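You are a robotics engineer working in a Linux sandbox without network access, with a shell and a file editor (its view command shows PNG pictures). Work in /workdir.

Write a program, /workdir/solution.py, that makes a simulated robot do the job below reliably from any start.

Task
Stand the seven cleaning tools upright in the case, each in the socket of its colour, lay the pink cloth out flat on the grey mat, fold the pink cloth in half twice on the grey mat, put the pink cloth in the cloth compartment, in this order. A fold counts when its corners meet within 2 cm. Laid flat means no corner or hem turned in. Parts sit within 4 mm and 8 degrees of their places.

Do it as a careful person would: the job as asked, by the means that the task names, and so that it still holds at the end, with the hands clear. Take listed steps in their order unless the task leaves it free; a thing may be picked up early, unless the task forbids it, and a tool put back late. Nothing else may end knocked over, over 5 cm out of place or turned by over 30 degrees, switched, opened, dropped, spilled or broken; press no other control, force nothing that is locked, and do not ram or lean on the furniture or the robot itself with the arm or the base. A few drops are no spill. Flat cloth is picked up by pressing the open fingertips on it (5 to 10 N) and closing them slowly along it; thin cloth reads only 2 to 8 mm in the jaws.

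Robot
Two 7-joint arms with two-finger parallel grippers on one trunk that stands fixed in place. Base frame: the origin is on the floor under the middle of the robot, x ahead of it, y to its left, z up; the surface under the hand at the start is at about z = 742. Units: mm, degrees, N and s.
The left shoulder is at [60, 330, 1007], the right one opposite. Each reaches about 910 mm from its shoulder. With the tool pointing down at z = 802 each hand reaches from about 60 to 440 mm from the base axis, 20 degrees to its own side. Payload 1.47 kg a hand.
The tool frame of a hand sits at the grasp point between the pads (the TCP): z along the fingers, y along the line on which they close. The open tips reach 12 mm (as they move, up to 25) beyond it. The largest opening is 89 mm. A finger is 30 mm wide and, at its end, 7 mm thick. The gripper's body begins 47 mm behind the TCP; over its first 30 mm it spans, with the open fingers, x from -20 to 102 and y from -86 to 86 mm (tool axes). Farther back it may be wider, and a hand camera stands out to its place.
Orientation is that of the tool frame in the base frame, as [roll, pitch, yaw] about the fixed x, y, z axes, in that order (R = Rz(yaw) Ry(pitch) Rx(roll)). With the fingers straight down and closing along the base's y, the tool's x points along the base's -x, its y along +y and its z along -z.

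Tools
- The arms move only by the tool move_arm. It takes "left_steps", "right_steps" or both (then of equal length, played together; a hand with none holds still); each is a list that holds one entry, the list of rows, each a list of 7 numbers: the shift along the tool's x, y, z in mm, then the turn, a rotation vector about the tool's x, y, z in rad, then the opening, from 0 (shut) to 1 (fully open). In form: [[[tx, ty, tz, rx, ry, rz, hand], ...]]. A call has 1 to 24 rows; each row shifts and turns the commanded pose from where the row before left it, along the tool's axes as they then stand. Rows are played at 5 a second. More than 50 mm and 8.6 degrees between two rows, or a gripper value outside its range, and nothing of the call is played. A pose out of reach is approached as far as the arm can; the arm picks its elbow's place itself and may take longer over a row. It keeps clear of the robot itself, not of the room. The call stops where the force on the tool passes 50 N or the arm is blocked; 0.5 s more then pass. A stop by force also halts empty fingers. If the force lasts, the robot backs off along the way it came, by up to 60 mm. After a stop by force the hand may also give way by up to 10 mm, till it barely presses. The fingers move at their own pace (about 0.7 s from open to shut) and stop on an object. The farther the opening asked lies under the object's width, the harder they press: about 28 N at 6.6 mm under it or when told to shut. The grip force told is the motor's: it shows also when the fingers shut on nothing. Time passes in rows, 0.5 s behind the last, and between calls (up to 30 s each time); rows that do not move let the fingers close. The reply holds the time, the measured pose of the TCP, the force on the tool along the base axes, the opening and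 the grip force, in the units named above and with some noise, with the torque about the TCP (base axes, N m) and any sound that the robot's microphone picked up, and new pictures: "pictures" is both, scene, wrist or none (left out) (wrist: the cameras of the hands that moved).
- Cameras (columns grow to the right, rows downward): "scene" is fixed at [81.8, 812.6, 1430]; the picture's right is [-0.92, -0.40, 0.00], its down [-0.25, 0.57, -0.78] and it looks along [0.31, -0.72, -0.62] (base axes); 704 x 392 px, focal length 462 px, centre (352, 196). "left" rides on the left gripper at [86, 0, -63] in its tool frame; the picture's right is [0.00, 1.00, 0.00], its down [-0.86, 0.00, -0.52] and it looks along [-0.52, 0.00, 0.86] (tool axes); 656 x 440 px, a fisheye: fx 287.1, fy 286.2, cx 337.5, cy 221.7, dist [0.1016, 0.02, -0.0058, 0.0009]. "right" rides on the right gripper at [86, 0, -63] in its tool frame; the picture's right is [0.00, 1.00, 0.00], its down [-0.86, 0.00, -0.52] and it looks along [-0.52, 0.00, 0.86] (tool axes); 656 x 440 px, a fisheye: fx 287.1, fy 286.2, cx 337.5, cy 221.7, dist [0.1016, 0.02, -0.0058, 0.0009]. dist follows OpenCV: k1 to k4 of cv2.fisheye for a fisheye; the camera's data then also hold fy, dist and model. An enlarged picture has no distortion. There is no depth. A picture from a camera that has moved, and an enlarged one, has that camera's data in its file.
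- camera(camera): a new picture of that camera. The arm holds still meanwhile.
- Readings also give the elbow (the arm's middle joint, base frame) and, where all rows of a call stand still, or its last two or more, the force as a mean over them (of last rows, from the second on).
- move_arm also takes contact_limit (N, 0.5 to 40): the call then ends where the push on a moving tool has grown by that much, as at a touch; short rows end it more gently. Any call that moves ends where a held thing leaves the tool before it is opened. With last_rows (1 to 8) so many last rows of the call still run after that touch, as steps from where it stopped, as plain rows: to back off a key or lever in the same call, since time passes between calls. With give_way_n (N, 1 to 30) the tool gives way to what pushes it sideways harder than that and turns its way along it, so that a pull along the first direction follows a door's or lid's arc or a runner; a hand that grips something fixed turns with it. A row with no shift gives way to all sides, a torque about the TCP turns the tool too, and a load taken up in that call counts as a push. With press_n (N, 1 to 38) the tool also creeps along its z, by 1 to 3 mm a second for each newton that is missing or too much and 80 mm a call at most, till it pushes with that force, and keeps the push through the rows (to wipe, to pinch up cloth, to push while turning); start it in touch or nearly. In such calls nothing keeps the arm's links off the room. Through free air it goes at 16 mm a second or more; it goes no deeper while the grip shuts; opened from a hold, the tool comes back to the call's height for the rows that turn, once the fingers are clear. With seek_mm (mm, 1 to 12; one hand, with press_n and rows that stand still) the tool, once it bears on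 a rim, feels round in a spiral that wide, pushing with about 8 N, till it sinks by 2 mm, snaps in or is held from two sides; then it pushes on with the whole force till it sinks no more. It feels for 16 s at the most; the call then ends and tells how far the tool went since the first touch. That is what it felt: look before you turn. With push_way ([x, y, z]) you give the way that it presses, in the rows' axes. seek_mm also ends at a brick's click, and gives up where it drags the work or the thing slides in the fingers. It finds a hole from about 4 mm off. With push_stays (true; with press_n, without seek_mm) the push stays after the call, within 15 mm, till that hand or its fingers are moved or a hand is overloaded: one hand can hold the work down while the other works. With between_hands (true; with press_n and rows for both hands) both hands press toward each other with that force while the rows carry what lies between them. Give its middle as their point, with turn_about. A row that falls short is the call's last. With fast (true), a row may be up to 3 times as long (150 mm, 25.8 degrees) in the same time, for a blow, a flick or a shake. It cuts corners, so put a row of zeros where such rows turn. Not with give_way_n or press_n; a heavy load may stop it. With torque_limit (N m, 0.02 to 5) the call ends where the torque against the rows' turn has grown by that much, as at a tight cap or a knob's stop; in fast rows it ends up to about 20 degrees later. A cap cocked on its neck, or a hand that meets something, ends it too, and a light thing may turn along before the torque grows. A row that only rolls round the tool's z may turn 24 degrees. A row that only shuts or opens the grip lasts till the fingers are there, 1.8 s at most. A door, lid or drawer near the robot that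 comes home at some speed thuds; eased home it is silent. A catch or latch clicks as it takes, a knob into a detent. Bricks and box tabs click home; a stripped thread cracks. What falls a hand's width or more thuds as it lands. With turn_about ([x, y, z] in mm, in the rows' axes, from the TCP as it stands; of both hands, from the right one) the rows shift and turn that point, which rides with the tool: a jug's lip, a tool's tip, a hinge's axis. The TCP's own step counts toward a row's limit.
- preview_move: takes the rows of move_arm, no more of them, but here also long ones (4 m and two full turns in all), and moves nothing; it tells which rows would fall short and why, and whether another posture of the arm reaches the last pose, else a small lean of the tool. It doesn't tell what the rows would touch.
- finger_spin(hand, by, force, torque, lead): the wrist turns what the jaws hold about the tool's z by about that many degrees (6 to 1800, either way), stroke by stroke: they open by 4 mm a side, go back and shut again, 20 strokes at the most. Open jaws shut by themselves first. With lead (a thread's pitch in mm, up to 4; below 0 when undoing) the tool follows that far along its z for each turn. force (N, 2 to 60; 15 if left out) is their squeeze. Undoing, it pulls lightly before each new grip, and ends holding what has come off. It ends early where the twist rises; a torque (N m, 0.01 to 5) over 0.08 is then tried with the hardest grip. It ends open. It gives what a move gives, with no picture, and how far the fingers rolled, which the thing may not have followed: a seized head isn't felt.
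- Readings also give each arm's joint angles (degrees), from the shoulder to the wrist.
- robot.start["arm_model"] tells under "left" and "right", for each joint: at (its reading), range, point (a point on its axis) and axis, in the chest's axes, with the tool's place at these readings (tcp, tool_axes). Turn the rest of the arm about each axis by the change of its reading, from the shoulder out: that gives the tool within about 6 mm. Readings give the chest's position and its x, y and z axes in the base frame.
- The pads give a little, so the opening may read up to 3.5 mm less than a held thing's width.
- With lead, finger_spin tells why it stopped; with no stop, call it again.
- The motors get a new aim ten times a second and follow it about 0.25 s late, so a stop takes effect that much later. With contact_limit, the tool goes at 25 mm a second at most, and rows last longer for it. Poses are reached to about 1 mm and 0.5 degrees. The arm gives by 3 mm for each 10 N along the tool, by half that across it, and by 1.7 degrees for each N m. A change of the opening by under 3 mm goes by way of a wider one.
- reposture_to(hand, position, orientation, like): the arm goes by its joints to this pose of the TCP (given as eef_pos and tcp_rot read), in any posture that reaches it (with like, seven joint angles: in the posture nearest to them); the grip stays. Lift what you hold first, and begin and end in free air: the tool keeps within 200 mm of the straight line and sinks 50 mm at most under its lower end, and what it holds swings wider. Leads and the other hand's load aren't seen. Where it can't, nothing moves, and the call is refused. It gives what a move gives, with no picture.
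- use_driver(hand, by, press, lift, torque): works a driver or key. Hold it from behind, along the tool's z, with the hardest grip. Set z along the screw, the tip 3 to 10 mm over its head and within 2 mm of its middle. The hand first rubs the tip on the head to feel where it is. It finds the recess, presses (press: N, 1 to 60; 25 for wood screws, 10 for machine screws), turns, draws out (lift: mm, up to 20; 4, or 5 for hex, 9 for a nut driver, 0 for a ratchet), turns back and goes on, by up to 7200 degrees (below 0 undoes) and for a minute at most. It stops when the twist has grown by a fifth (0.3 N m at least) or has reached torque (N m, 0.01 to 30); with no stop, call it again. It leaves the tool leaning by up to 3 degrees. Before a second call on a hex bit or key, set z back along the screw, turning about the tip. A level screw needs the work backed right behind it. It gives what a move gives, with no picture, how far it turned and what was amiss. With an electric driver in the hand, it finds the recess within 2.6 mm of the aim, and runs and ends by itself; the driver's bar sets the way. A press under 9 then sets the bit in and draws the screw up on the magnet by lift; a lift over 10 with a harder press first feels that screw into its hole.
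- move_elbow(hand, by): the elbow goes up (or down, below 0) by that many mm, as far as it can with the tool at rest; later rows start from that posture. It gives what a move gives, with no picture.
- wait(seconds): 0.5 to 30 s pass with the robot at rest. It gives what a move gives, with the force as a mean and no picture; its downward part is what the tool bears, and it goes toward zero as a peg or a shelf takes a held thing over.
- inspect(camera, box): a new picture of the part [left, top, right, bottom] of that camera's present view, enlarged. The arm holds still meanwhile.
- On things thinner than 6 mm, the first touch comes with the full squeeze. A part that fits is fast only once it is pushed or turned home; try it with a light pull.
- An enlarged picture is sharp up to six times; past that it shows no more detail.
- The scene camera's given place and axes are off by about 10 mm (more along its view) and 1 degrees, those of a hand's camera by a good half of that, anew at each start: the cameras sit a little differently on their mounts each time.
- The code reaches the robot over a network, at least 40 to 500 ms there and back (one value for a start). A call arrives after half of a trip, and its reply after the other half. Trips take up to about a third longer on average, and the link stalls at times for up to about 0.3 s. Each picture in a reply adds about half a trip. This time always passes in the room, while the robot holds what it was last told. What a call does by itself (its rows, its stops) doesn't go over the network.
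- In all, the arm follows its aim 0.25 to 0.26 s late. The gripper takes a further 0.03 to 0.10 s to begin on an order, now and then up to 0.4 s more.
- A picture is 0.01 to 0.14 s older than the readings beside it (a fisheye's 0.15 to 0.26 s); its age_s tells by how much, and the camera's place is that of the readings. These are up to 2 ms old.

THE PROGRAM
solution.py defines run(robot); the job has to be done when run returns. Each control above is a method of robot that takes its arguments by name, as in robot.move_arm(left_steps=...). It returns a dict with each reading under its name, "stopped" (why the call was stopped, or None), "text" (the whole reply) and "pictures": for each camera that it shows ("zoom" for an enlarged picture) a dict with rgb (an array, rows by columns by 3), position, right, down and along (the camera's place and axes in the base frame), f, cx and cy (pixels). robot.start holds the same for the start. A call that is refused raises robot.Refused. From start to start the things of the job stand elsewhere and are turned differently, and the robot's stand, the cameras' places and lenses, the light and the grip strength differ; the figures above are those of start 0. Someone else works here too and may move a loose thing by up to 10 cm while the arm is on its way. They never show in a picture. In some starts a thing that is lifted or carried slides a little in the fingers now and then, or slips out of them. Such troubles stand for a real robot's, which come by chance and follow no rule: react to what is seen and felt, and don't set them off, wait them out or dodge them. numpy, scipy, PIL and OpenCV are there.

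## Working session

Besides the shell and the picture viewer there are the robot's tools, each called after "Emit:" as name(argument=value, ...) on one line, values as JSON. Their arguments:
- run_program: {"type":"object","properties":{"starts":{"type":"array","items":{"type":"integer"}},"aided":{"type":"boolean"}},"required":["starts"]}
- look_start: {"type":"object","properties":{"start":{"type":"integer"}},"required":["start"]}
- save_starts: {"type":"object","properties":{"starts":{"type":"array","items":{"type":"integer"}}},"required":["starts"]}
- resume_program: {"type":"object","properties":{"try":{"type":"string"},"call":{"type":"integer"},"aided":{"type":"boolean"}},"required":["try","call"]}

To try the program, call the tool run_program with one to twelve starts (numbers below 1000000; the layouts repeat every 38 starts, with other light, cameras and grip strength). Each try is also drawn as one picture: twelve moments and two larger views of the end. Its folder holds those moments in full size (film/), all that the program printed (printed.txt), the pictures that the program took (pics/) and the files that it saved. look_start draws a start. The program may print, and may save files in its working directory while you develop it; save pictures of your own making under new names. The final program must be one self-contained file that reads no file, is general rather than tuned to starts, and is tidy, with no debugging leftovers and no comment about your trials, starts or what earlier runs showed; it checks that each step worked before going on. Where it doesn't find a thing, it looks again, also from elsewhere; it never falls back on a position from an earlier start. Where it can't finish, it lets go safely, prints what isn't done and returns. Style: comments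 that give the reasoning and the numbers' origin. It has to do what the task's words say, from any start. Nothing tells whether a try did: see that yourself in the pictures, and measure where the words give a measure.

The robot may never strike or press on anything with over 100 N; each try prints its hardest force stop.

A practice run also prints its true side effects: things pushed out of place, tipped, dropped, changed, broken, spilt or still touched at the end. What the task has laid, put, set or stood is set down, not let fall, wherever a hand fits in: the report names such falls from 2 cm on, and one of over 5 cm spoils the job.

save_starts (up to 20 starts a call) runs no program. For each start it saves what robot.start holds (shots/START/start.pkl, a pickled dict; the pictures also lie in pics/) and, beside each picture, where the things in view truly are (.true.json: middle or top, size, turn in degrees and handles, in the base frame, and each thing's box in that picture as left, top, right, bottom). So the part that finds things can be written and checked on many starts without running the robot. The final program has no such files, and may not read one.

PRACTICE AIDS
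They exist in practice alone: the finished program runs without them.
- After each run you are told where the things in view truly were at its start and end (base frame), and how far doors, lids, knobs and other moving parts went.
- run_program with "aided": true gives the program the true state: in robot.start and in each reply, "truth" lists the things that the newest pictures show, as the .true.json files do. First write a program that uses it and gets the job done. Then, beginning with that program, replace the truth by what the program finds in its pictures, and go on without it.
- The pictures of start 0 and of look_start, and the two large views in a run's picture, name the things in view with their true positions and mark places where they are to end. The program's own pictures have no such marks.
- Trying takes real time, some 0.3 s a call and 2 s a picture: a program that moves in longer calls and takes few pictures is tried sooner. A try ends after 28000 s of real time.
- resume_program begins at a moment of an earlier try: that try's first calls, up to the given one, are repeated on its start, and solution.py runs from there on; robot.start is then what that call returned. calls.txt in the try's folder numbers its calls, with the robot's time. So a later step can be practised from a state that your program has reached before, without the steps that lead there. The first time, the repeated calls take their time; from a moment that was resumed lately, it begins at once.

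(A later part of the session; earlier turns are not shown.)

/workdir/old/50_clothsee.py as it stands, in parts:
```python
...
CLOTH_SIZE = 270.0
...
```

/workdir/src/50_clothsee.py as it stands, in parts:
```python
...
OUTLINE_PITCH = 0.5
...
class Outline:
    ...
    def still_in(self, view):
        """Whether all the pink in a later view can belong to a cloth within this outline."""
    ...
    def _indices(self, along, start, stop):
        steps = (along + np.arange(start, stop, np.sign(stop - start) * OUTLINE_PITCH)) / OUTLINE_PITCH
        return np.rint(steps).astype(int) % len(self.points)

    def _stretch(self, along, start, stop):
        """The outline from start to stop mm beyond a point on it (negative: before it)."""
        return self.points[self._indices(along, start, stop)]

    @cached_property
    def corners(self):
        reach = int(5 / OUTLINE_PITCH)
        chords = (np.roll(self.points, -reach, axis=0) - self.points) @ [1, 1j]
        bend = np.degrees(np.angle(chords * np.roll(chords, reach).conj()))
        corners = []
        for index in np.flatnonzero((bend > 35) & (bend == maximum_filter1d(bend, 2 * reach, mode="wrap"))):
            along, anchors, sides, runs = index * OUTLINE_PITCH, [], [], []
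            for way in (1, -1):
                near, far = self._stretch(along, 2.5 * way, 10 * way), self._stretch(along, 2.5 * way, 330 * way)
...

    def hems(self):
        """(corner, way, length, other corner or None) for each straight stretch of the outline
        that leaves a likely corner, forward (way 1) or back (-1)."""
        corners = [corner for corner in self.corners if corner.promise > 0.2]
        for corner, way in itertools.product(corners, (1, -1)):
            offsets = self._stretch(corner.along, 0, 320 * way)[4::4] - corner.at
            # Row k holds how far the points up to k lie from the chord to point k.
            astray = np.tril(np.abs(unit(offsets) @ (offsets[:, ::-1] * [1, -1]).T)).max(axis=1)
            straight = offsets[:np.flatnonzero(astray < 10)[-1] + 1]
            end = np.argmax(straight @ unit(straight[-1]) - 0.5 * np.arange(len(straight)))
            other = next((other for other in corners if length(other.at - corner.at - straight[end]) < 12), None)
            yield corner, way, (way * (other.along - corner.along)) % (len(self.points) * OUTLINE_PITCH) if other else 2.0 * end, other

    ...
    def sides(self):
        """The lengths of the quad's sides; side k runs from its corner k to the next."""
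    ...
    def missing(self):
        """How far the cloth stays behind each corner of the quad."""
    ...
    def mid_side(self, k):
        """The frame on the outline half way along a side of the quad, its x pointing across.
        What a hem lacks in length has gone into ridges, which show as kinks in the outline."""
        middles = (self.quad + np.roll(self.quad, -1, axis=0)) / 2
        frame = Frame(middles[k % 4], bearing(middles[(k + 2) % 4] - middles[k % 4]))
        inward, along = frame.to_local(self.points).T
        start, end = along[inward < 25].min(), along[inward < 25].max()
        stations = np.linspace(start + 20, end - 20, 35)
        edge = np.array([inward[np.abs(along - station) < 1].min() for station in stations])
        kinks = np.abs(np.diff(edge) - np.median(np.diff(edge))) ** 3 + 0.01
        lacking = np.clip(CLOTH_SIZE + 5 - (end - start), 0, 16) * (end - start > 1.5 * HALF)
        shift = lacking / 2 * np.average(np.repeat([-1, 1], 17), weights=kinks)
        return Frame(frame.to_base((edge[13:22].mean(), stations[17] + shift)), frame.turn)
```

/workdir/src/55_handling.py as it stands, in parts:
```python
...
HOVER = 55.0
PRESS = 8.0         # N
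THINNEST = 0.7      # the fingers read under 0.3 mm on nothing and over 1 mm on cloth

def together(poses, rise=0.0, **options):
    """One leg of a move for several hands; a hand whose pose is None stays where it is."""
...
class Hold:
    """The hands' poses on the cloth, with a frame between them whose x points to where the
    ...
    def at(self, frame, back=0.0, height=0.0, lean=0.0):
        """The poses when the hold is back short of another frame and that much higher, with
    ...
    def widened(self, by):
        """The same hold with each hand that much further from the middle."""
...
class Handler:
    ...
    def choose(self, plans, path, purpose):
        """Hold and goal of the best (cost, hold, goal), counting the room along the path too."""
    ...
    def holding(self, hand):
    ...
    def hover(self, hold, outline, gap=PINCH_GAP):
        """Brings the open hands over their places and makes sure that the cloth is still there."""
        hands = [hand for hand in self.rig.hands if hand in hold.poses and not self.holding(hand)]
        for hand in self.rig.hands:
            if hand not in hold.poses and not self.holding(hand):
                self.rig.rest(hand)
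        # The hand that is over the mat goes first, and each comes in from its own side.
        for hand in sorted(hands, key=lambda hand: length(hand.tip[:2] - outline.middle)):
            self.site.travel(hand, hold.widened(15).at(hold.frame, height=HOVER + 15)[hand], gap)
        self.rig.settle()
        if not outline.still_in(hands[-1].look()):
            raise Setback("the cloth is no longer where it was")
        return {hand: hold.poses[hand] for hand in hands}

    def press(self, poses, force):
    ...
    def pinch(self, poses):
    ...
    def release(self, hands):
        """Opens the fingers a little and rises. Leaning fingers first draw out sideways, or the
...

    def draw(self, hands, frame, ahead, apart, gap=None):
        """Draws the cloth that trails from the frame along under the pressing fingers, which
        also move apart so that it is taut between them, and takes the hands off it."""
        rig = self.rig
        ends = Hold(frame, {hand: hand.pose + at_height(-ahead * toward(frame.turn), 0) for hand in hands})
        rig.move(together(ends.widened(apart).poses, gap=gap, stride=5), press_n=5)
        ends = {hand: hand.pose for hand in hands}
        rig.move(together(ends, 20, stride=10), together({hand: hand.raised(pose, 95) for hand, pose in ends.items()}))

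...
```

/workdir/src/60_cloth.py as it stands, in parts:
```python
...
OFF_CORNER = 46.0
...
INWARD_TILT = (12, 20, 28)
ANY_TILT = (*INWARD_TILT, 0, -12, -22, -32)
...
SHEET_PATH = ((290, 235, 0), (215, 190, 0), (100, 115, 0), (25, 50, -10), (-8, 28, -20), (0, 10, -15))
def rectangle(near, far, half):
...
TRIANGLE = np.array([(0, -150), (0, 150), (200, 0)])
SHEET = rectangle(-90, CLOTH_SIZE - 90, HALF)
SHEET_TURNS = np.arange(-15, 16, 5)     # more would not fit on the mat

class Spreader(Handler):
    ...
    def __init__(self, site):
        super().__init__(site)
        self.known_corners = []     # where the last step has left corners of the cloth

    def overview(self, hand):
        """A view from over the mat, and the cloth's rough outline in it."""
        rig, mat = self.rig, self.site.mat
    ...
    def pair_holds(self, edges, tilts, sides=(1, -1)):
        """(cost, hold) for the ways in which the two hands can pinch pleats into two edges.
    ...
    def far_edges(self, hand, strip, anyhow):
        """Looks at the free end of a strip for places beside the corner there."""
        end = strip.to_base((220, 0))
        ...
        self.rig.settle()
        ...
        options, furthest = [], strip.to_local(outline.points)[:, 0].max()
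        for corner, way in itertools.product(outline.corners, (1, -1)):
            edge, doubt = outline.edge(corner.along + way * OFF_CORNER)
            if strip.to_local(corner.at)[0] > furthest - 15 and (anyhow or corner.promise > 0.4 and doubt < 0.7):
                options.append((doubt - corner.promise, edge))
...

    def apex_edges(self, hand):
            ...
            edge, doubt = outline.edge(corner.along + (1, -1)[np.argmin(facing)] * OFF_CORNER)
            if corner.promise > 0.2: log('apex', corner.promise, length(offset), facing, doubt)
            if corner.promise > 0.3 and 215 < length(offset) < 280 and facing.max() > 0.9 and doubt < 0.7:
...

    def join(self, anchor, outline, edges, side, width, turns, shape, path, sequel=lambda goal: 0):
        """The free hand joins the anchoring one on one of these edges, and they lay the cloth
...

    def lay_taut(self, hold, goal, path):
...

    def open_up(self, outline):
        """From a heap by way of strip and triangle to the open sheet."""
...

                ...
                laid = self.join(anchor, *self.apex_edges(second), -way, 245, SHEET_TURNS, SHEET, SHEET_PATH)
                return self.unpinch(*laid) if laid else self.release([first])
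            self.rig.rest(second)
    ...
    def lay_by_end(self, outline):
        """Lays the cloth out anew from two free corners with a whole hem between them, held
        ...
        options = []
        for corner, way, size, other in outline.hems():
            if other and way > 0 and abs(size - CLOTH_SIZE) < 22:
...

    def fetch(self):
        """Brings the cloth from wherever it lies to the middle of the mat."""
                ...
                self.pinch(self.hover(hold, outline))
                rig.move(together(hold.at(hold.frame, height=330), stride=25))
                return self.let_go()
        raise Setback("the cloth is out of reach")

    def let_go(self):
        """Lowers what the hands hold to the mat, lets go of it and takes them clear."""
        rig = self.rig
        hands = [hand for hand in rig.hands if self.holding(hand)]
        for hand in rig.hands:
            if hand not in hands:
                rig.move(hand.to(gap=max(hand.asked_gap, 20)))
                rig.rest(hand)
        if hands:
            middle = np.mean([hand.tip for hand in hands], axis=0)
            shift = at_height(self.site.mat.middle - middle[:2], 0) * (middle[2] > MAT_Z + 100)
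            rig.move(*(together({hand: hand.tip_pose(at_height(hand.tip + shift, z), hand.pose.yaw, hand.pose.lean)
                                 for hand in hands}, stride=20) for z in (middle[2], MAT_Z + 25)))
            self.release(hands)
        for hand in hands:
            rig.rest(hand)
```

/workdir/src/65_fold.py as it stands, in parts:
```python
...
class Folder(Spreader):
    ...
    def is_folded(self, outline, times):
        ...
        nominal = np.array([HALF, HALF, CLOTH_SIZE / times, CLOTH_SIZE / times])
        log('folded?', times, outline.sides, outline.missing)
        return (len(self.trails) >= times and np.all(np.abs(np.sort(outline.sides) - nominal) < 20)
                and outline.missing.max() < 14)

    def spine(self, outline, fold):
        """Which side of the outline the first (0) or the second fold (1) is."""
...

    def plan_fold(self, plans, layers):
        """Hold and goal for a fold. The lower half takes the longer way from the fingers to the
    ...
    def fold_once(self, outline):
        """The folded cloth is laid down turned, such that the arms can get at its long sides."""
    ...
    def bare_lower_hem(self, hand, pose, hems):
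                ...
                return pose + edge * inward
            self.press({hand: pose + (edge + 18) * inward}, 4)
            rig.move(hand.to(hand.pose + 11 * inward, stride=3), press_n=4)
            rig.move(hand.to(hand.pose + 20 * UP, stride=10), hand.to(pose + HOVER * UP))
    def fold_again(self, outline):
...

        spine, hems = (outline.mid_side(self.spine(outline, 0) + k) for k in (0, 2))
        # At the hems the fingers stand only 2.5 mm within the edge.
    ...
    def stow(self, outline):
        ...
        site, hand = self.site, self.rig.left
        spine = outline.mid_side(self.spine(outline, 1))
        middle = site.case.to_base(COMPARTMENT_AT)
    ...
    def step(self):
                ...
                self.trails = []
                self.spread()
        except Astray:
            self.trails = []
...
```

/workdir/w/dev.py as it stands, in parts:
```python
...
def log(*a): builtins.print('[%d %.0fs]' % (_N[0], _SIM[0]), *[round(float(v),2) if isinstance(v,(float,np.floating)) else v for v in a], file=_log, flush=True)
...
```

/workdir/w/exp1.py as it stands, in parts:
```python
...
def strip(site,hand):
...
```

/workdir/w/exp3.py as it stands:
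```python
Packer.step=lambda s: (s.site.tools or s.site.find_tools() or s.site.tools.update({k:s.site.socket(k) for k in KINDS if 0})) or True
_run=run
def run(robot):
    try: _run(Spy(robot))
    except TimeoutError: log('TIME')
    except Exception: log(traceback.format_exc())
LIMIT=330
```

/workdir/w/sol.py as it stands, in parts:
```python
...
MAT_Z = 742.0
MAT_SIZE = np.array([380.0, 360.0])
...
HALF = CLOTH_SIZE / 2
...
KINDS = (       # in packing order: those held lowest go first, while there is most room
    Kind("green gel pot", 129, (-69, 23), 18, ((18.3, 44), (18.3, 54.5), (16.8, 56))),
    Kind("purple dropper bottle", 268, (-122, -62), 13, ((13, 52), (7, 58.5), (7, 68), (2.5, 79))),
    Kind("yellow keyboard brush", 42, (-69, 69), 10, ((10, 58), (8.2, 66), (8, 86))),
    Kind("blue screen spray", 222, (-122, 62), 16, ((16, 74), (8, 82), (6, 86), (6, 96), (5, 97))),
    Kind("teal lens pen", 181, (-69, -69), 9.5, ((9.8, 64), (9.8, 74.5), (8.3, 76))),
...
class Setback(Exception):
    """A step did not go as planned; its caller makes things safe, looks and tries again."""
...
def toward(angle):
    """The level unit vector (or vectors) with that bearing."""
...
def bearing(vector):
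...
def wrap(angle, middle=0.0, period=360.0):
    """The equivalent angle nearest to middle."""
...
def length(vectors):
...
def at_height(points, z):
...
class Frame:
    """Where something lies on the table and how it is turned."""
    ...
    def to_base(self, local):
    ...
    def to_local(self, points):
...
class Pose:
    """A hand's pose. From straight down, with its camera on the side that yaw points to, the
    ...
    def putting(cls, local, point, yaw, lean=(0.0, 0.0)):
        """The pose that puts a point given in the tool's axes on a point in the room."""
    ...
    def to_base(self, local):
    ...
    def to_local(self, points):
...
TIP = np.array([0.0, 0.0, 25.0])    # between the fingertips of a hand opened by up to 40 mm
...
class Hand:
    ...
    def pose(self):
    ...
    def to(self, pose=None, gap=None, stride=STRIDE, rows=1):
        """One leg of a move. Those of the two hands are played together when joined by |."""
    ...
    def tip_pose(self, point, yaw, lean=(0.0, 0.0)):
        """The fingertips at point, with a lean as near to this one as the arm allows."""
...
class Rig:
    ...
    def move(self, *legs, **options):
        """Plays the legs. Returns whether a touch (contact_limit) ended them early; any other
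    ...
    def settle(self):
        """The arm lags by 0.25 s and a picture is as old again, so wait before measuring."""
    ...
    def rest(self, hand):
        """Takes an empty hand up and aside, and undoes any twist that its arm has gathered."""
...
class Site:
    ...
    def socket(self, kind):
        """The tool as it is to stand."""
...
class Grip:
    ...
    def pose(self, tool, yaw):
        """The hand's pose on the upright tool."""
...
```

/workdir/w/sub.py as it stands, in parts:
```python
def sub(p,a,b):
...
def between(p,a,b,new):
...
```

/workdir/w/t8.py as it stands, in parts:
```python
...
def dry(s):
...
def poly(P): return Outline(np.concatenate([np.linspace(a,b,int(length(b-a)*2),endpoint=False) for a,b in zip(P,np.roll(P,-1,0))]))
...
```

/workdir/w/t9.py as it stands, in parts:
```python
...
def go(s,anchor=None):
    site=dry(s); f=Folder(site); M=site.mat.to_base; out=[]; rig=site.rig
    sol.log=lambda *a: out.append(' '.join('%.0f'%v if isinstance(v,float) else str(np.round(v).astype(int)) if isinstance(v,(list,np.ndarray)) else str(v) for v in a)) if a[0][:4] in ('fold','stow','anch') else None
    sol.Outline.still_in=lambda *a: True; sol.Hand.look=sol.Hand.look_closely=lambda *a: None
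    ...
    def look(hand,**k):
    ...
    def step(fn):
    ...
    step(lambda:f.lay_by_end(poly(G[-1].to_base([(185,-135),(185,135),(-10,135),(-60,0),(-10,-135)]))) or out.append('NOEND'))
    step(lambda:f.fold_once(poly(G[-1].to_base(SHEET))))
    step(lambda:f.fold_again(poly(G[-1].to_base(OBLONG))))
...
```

View /workdir/w/a.png

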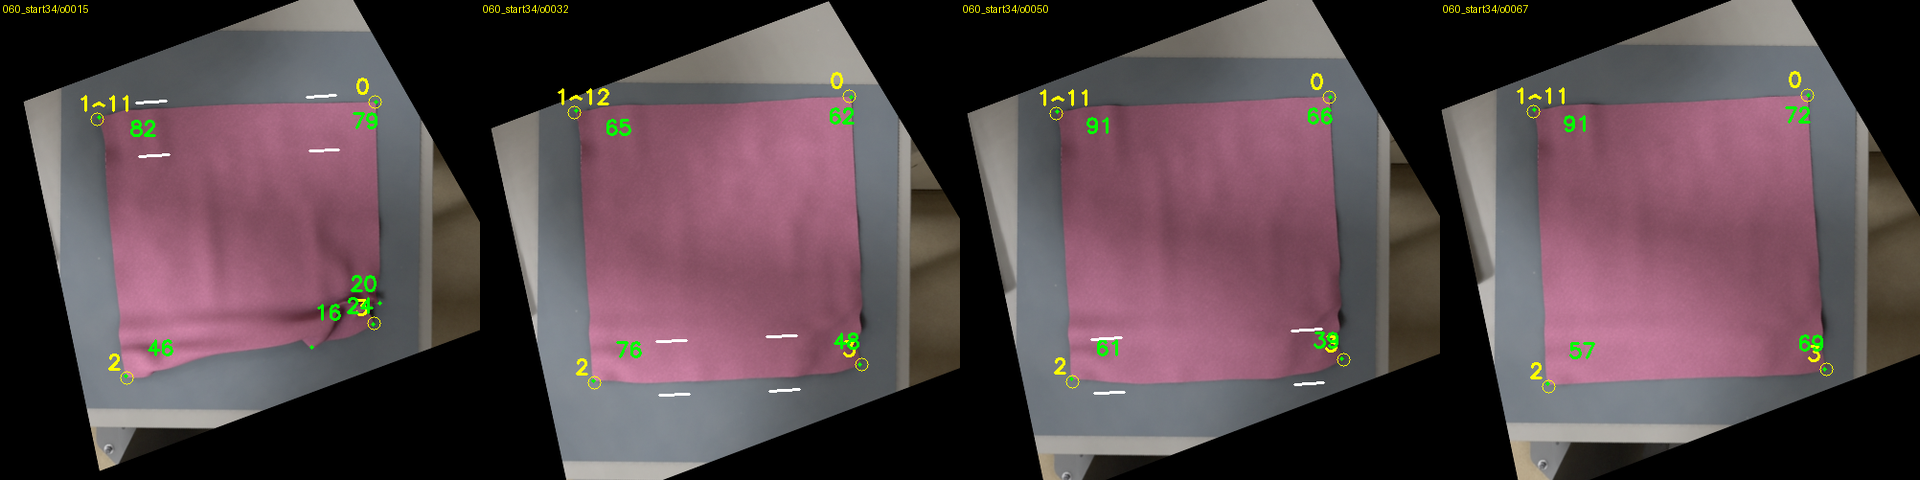

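```bash
cd /workdir; cd w; python3 - <<'EOF'
from sub import *
between('src/55_handling.py','    def draw(',None,'''    def draw(self, hands, frame, ahead, apart=0.0, gap=None):
        """Draws the cloth that trails from the frame along under the pressing fingers, which
        may also move apart, and takes the hands off it."""
        def present():
            return Hold(frame, {hand: hand.pose for hand in hands})

        self.rig.move(together(present().widened(apart).at(frame, -ahead), gap=gap, stride=5), press_n=DRAW)
        self.rig.move(together(present().at(frame, height=20), stride=10), together(present().at(frame, height=95)))

    def unpinch(self, hold, goal):
        """Undoes pinches: while they press, the leading fingers draw the pleats out."""
        self.rig.move(together(hold.at(goal, 0, 7), stride=6))
        self.rig.move(together(dict.fromkeys(hold.poses), rows=5), press_n=DRAW)
        self.draw(hold.poses, goal, 24, gap=50)


''')
sub('src/55_handling.py','PRESS = 8.0         # N\n','PRESS, DRAW = 8.0, 5.0      # N on the cloth, to pinch it and to slide it\n')
sub('src/55_handling.py','''        self.rig.settle()
        if not outline.still_in(hands[-1].look()):''','''        self.rig.settle()
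        if len(hands) == len(hold.poses) and not outline.still_in(hands[-1].look()):''')
between('src/50_clothsee.py','    def hems(self)','    @cached_property\n    def quad','''    def hems(self):
        """Each pair of corners that a whole, fairly straight hem could join, in the outline's order."""
        for first, second in itertools.permutations(self.corners, 2):
            way = (second.along - first.along) % (len(self.points) * OUTLINE_PITCH)
            chord = length(second.at - first.at)
            if chord > CLOTH_SIZE - 25 and way < min(chord + 15, CLOTH_SIZE + 25):
                yield first, second

''')
sub('src/50_clothsee.py','''        return Frame(frame.to_base((edge[13:22].mean(), stations[17] + shift)), frame.turn)
''','''        return Frame(frame.to_base((edge[13:22].mean(), stations[17] + shift)), frame.turn)

    def side_before(self, turn):
        """The side of the quad from which the cloth extends with about that bearing."""
        return int(np.argmin((self.quad + np.roll(self.quad, -1, axis=0)) @ toward(turn)))
''')
between('src/65_fold.py','    def spine(self','    def plan_fold','')
sub('src/65_fold.py','self.spine(outline, 0)','outline.side_before(self.trails[0])')
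sub('src/65_fold.py','self.spine(outline, 1)','outline.side_before(self.trails[1])')
sub('src/65_fold.py',"        log('folded?', times, outline.sides, outline.missing)\n","        if len(self.trails) == times: log('folded?', times, outline.sides, outline.missing)\n")
sub('src/65_fold.py','''            self.press({hand: pose + (edge + 18) * inward}, 4)
            rig.move(hand.to(hand.pose + 11 * inward, stride=3), press_n=4)''','''            self.press({hand: pose + (edge + 18) * inward}, DRAW)
            rig.move(hand.to(hand.pose + 11 * inward, stride=3), press_n=DRAW)''')
sub('src/65_fold.py','                self.spread()\n','                self.spread(outline)\n')
sub('src/60_cloth.py','SHEET = rectangle(-90, CLOTH_SIZE - 90, HALF)\nSHEET_TURNS = np.arange(-15, 16, 5) ','SHEET = rectangle(-70, CLOTH_SIZE - 25, HALF)       # with room to pull it smooth\nSHEET_TURNS = np.arange(-10, 11, 5) ')
sub('src/60_cloth.py','''has left corners of the cloth
''','''has left corners of the cloth
        self.pulls = []             # the ends of the laid sheet that are yet to be pulled
        self.relaid = False         # whether the last step was to lay it out by two corners
''')
sub('src/60_cloth.py','''        for corner, way in itertools.product(outline.corners, (1, -1)):
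            edge, doubt = outline.edge(corner.along + way * OFF_CORNER)
            if strip.to_local(corner.at)[0] > furthest - 15 and (anyhow or corner.promise > 0.4 and doubt < 0.7):''','''        if furthest < 110:
            raise Setback("the cloth hangs bunched up")
        for corner, way in itertools.product(outline.corners, (1, -1)):
            edge, doubt = outline.edge(corner.along + way * OFF_CORNER)
            if strip.to_local(corner.at)[0] > furthest - 15 and (anyhow or corner.promise > 0.2 and doubt < 0.7):''')
between('src/60_cloth.py',"            if corner.promise > 0.2: log('apex'",'    def join','''            if corner.promise > 0.2 and 170 < length(offset) < 280 and facing.max() > 0.9 and doubt < 0.7:
                log('apex', corner.promise, length(offset), facing, doubt)
                edges.append((abs(length(offset) - 245) / 40 + doubt - corner.promise, edge))
        return outline, [edge for _, edge in sorted(edges, key=lambda option: option[0])]

''')
sub('src/60_cloth.py','return self.unpinch(*laid) if laid else self.release([first])','return self.leave_sheet(*laid) if laid else self.release([first])')
sub('src/60_cloth.py','''    def open_up(self, outline):''','''    def leave_sheet(self, hold, goal):
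        self.unpinch(hold, goal)
        self.pulls, self.known_corners = [goal.turn + 180, goal.turn], []

    def open_up(self, outline):''')
between('src/60_cloth.py','        for corner, way, size, other in outline.hems():','    def fetch','''        for first, second in outline.hems():
            edges, doubts = zip(outline.edge(first.along - OFF_CORNER), outline.edge(second.along + OFF_CORNER))
            likelihood = self.likelihood(first) + self.likelihood(second)
            log('end', first.at, second.at, doubts, likelihood)
            # On a cloth that is nearly open, even a curled corner is surely one of its own.
            if max(doubts) < 1 + outline.share and likelihood > 1 - outline.share:
                plans = self.plans(self.pair_holds(edges, ANY_TILT, (1,)), np.r_[SHEET_TURNS, SHEET_TURNS + 180], SHEET, SHEET_PATH)
                with suppress(NoRoom):
                    options.append((sum(doubts) - likelihood, *self.choose(plans, SHEET_PATH, "lay the cloth out")))
        if options:
            _, hold, goal = min(options, key=lambda option: option[0])
            self.pinch(self.hover(hold, outline))
            self.leave_sheet(self.lay_taut(hold, goal, SHEET_PATH), goal)
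        return bool(options)

    def on_mat(self, points, margin=0.0):
        return np.all(np.abs(self.site.mat.to_local(points)) < MAT_SIZE / 2 - margin)

    def pull(self, outline, k):
        """Slides the sheet by the corners of one side, as far as the mat allows. The mat holds
        the rest back, which takes out ridges and unrolls a hem that is tucked under."""
        frame = Frame(outline.mid_side(k).to_base((20, 0)), outline.mid_side(k).turn)
        poses = {}
        for hand in self.rig.hands:
            outward = wrap(frame.turn + 90, 90 * hand.side, 180)
            place = frame.middle + (outline.sides[k] / 2 - 37) * toward(outward)
            beside = outline.points[np.abs((outline.points - place) @ toward(outward)) < 2]
            place = place + (frame.to_local(beside)[:, 0].min() + 18) * toward(frame.turn)
            poses[hand] = Pose.putting(TIP, at_height(place, MAT_Z + 6), outward, -INWARD_TILT[0] * toward(outward))
        hold = Hold(frame, poses)
        ways = [way for way in range(15, 111, 5) if way == 15 or self.on_mat(outline.points - (way + 20) * toward(frame.turn))]
        plans = [(-way / 20, hold, Frame(frame.to_base((-way, 0)), frame.turn)) for way in ways]
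        goal = self.choose(plans, ((0, 0, 0),), "pull the cloth smooth")[1]
        log('pull', frame.turn, length(goal.middle - frame.middle))
        self.press(self.hover(Hold(frame, hold.at(frame)), outline, 0), DRAW)
        self.draw(poses, frame, length(goal.middle - frame.middle), np.clip((CLOTH_SIZE + 10 - outline.sides[k]) / 2, 3, 12))

    def is_flat(self, outline):
        """A hem turned in takes 20 mm off two sides, and a corner turned in leaves 15 missing.
        While a pull is still to come, even low ridges are not put up with."""
        log('flat?', outline.share, outline.sides, outline.missing)
        leeway = 0.5 if self.pulls else 1.0
        return (outline.share > 0.96 and np.all(np.abs(outline.sides - CLOTH_SIZE) < 12 * leeway)
                and outline.missing.max() < 9 * leeway and self.on_mat(outline.points))

    def spread(self, outline):
        """Takes the cloth one step nearer to lying flat."""
        if self.pulls and outline.share > 0.7:
            return self.pull(outline, outline.side_before(self.pulls.pop(0)))
        self.pulls, outline = [], self.look(heights=True)
        # If laying it out by two corners has left it doubled, they were not its own.
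        self.relaid = (outline.share > 0.7 or not self.relaid) and self.lay_by_end(outline)
        if not self.relaid:
            self.open_up(outline)

''')
sub('src/60_cloth.py','''                rig.move(together(hold.at(hold.frame, height=330), stride=25))
''','')
between('src/60_cloth.py','    def let_go',None,'''    def let_go(self):
        """Lays what the hands hold on the mat and takes them clear. It is lowered on a slope,
        since it would coil up into a tight heap if it came straight down."""
        rig, mat = self.rig, self.site.mat
        hands = [hand for hand in rig.hands if self.holding(hand)]
        for hand in rig.hands:
            if hand not in hands:
                rig.move(hand.to(gap=max(hand.asked_gap, 20)))
                rig.rest(hand)
        if hands:
            middle = np.mean([hand.tip for hand in hands], axis=0)
            way, height = (np.array([115, -115 * hands[0].side]), 360) if len(hands) == 1 else (np.array([100, 0]), 240)
            stations = at_height(middle, MAT_Z + height), at_height(mat.middle + way, MAT_Z + height), at_height(mat.middle - way, MAT_Z + 22)
            rig.move(*(together({hand: hand.tip_pose(hand.tip - middle + station, hand.pose.yaw) for hand in hands}, stride=20)
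                       for station in stations))
            self.release(hands)
        for hand in hands:
            rig.rest(hand)


''')
s=open('/workdir/w/t9.py').read()
s=s.replace("    step(lambda:f.fold_once(poly(G[-1].to_base(SHEET))))","""    S=rectangle(-70,190,137)
    def pl(g,sh,t): o=poly(g.to_base(S+(sh,0))); f.pull(o,o.side_before(g.turn+t)); out.append(str([int(length(x.pose.lean)) for x in rig.hands]))
    for g in G[-2:]: step(lambda:pl(g,0,180)); step(lambda:pl(g,60,0))
    step(lambda:f.fold_once(poly(G[2].to_base(rectangle(-80,195,137)))))""").replace("('fold','stow','anch')","('fold','stow','anch','pull')").replace("site=dry(s);","site=dry(s); site.tools={k:site.socket(k) for k in KINDS};")
open('/workdir/w/t9.py','w').write(s)
EOF
cd ..; w/build.sh dev w/hooks.py w/exp3.py && cd w && (for s in 0 16; do python3 t9.py $s $((s+22-s/16*27)) & done; wait) 2>&1 | cut -c1-530; cd ..;  w/film.sh 7 270 ocs '058_start22'
```

```text
16 [ 660. -255.] anchor right 1 [644 -234] @[-45 -185]/110 [12] clr122 @[-45 -185]/110 [12] clr164 @[-185 -185]/70 [11] clr135 SETBACK the second hand found no place on the cloth | NOEND | SETBACK there is no room to pull the cloth smooth | SETBACK there is no room to pull the cloth smooth | SETBACK there is no room to pull the cloth smooth | SETBACK there is no room to pull the cloth smooth | SETBACK there is no room to fold the cloth | SETBACK list index out of range | SETBACK list index out of range | sim 115 cpu 2
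11 [610.  45.] anchor right 1 [593 138] @[75 -190]/120 [0] clr162 @[65 0]/170 [26, 18] clr113 @[-100 -10]/0 [19, 19] | @[90 -10]/-180 [19, 19] | pull 180 75 [13, 15] | pull -0 55 [12, 15] | pull -0 65 [11, 15] | pull 180 65 [13, 24] | fold 1 180 120 [12 12] @[15 -25]/120 [37, 12] | fold 2 210 180 [12 20] @[35 -10]/-180 [34, 28] | stow 180 -186 [0] @[185 323]/174 [6] | sim 348 cpu 5
0 [ 410. -155.] anchor right 1 [415 -146] @[105 -185]/120 [12] clr181 @[175  0]/-180 [19, 19] clr98 @[-85 -5]/5 [19, 19] | @[105 25]/-180 [19, 19] | pull -175 50 [12, 12] | SETBACK there is no room to pull the cloth smooth | pull -0 40 [11, 12] | pull 180 50 [11, 12] | fold 1 5 70 [12 12] @[-20 -50]/70 [37, 37] | fold 2 160 165 [20 12] @[80 10]/165 [31, 40] | stow 165 -88 [0] @[183 386]/-88 [0] | sim 345 cpu 5
22 [ 610. -155.] anchor right 1 [567 -25] @[25 -170]/120 [11] clr122 @[45 0]/-180 [25, 23] clr82 @[-105  15]/0 [19, 19] | @[85 10]/-180 [19, 19] | pull 180 80 [23, 12] | pull 0 50 [12, 12] | pull -0 60 [12, 12] | pull 180 70 [23, 20] | fold 1 0 70 [12 12] @[-35 -85]/70 [37, 36] | fold 2 160 180 [20 12] @[-10 50]/-180 [30, 40] | stow 180 -78 [0] @[181 435]/-78 [5] | sim 355 cpu 5
```

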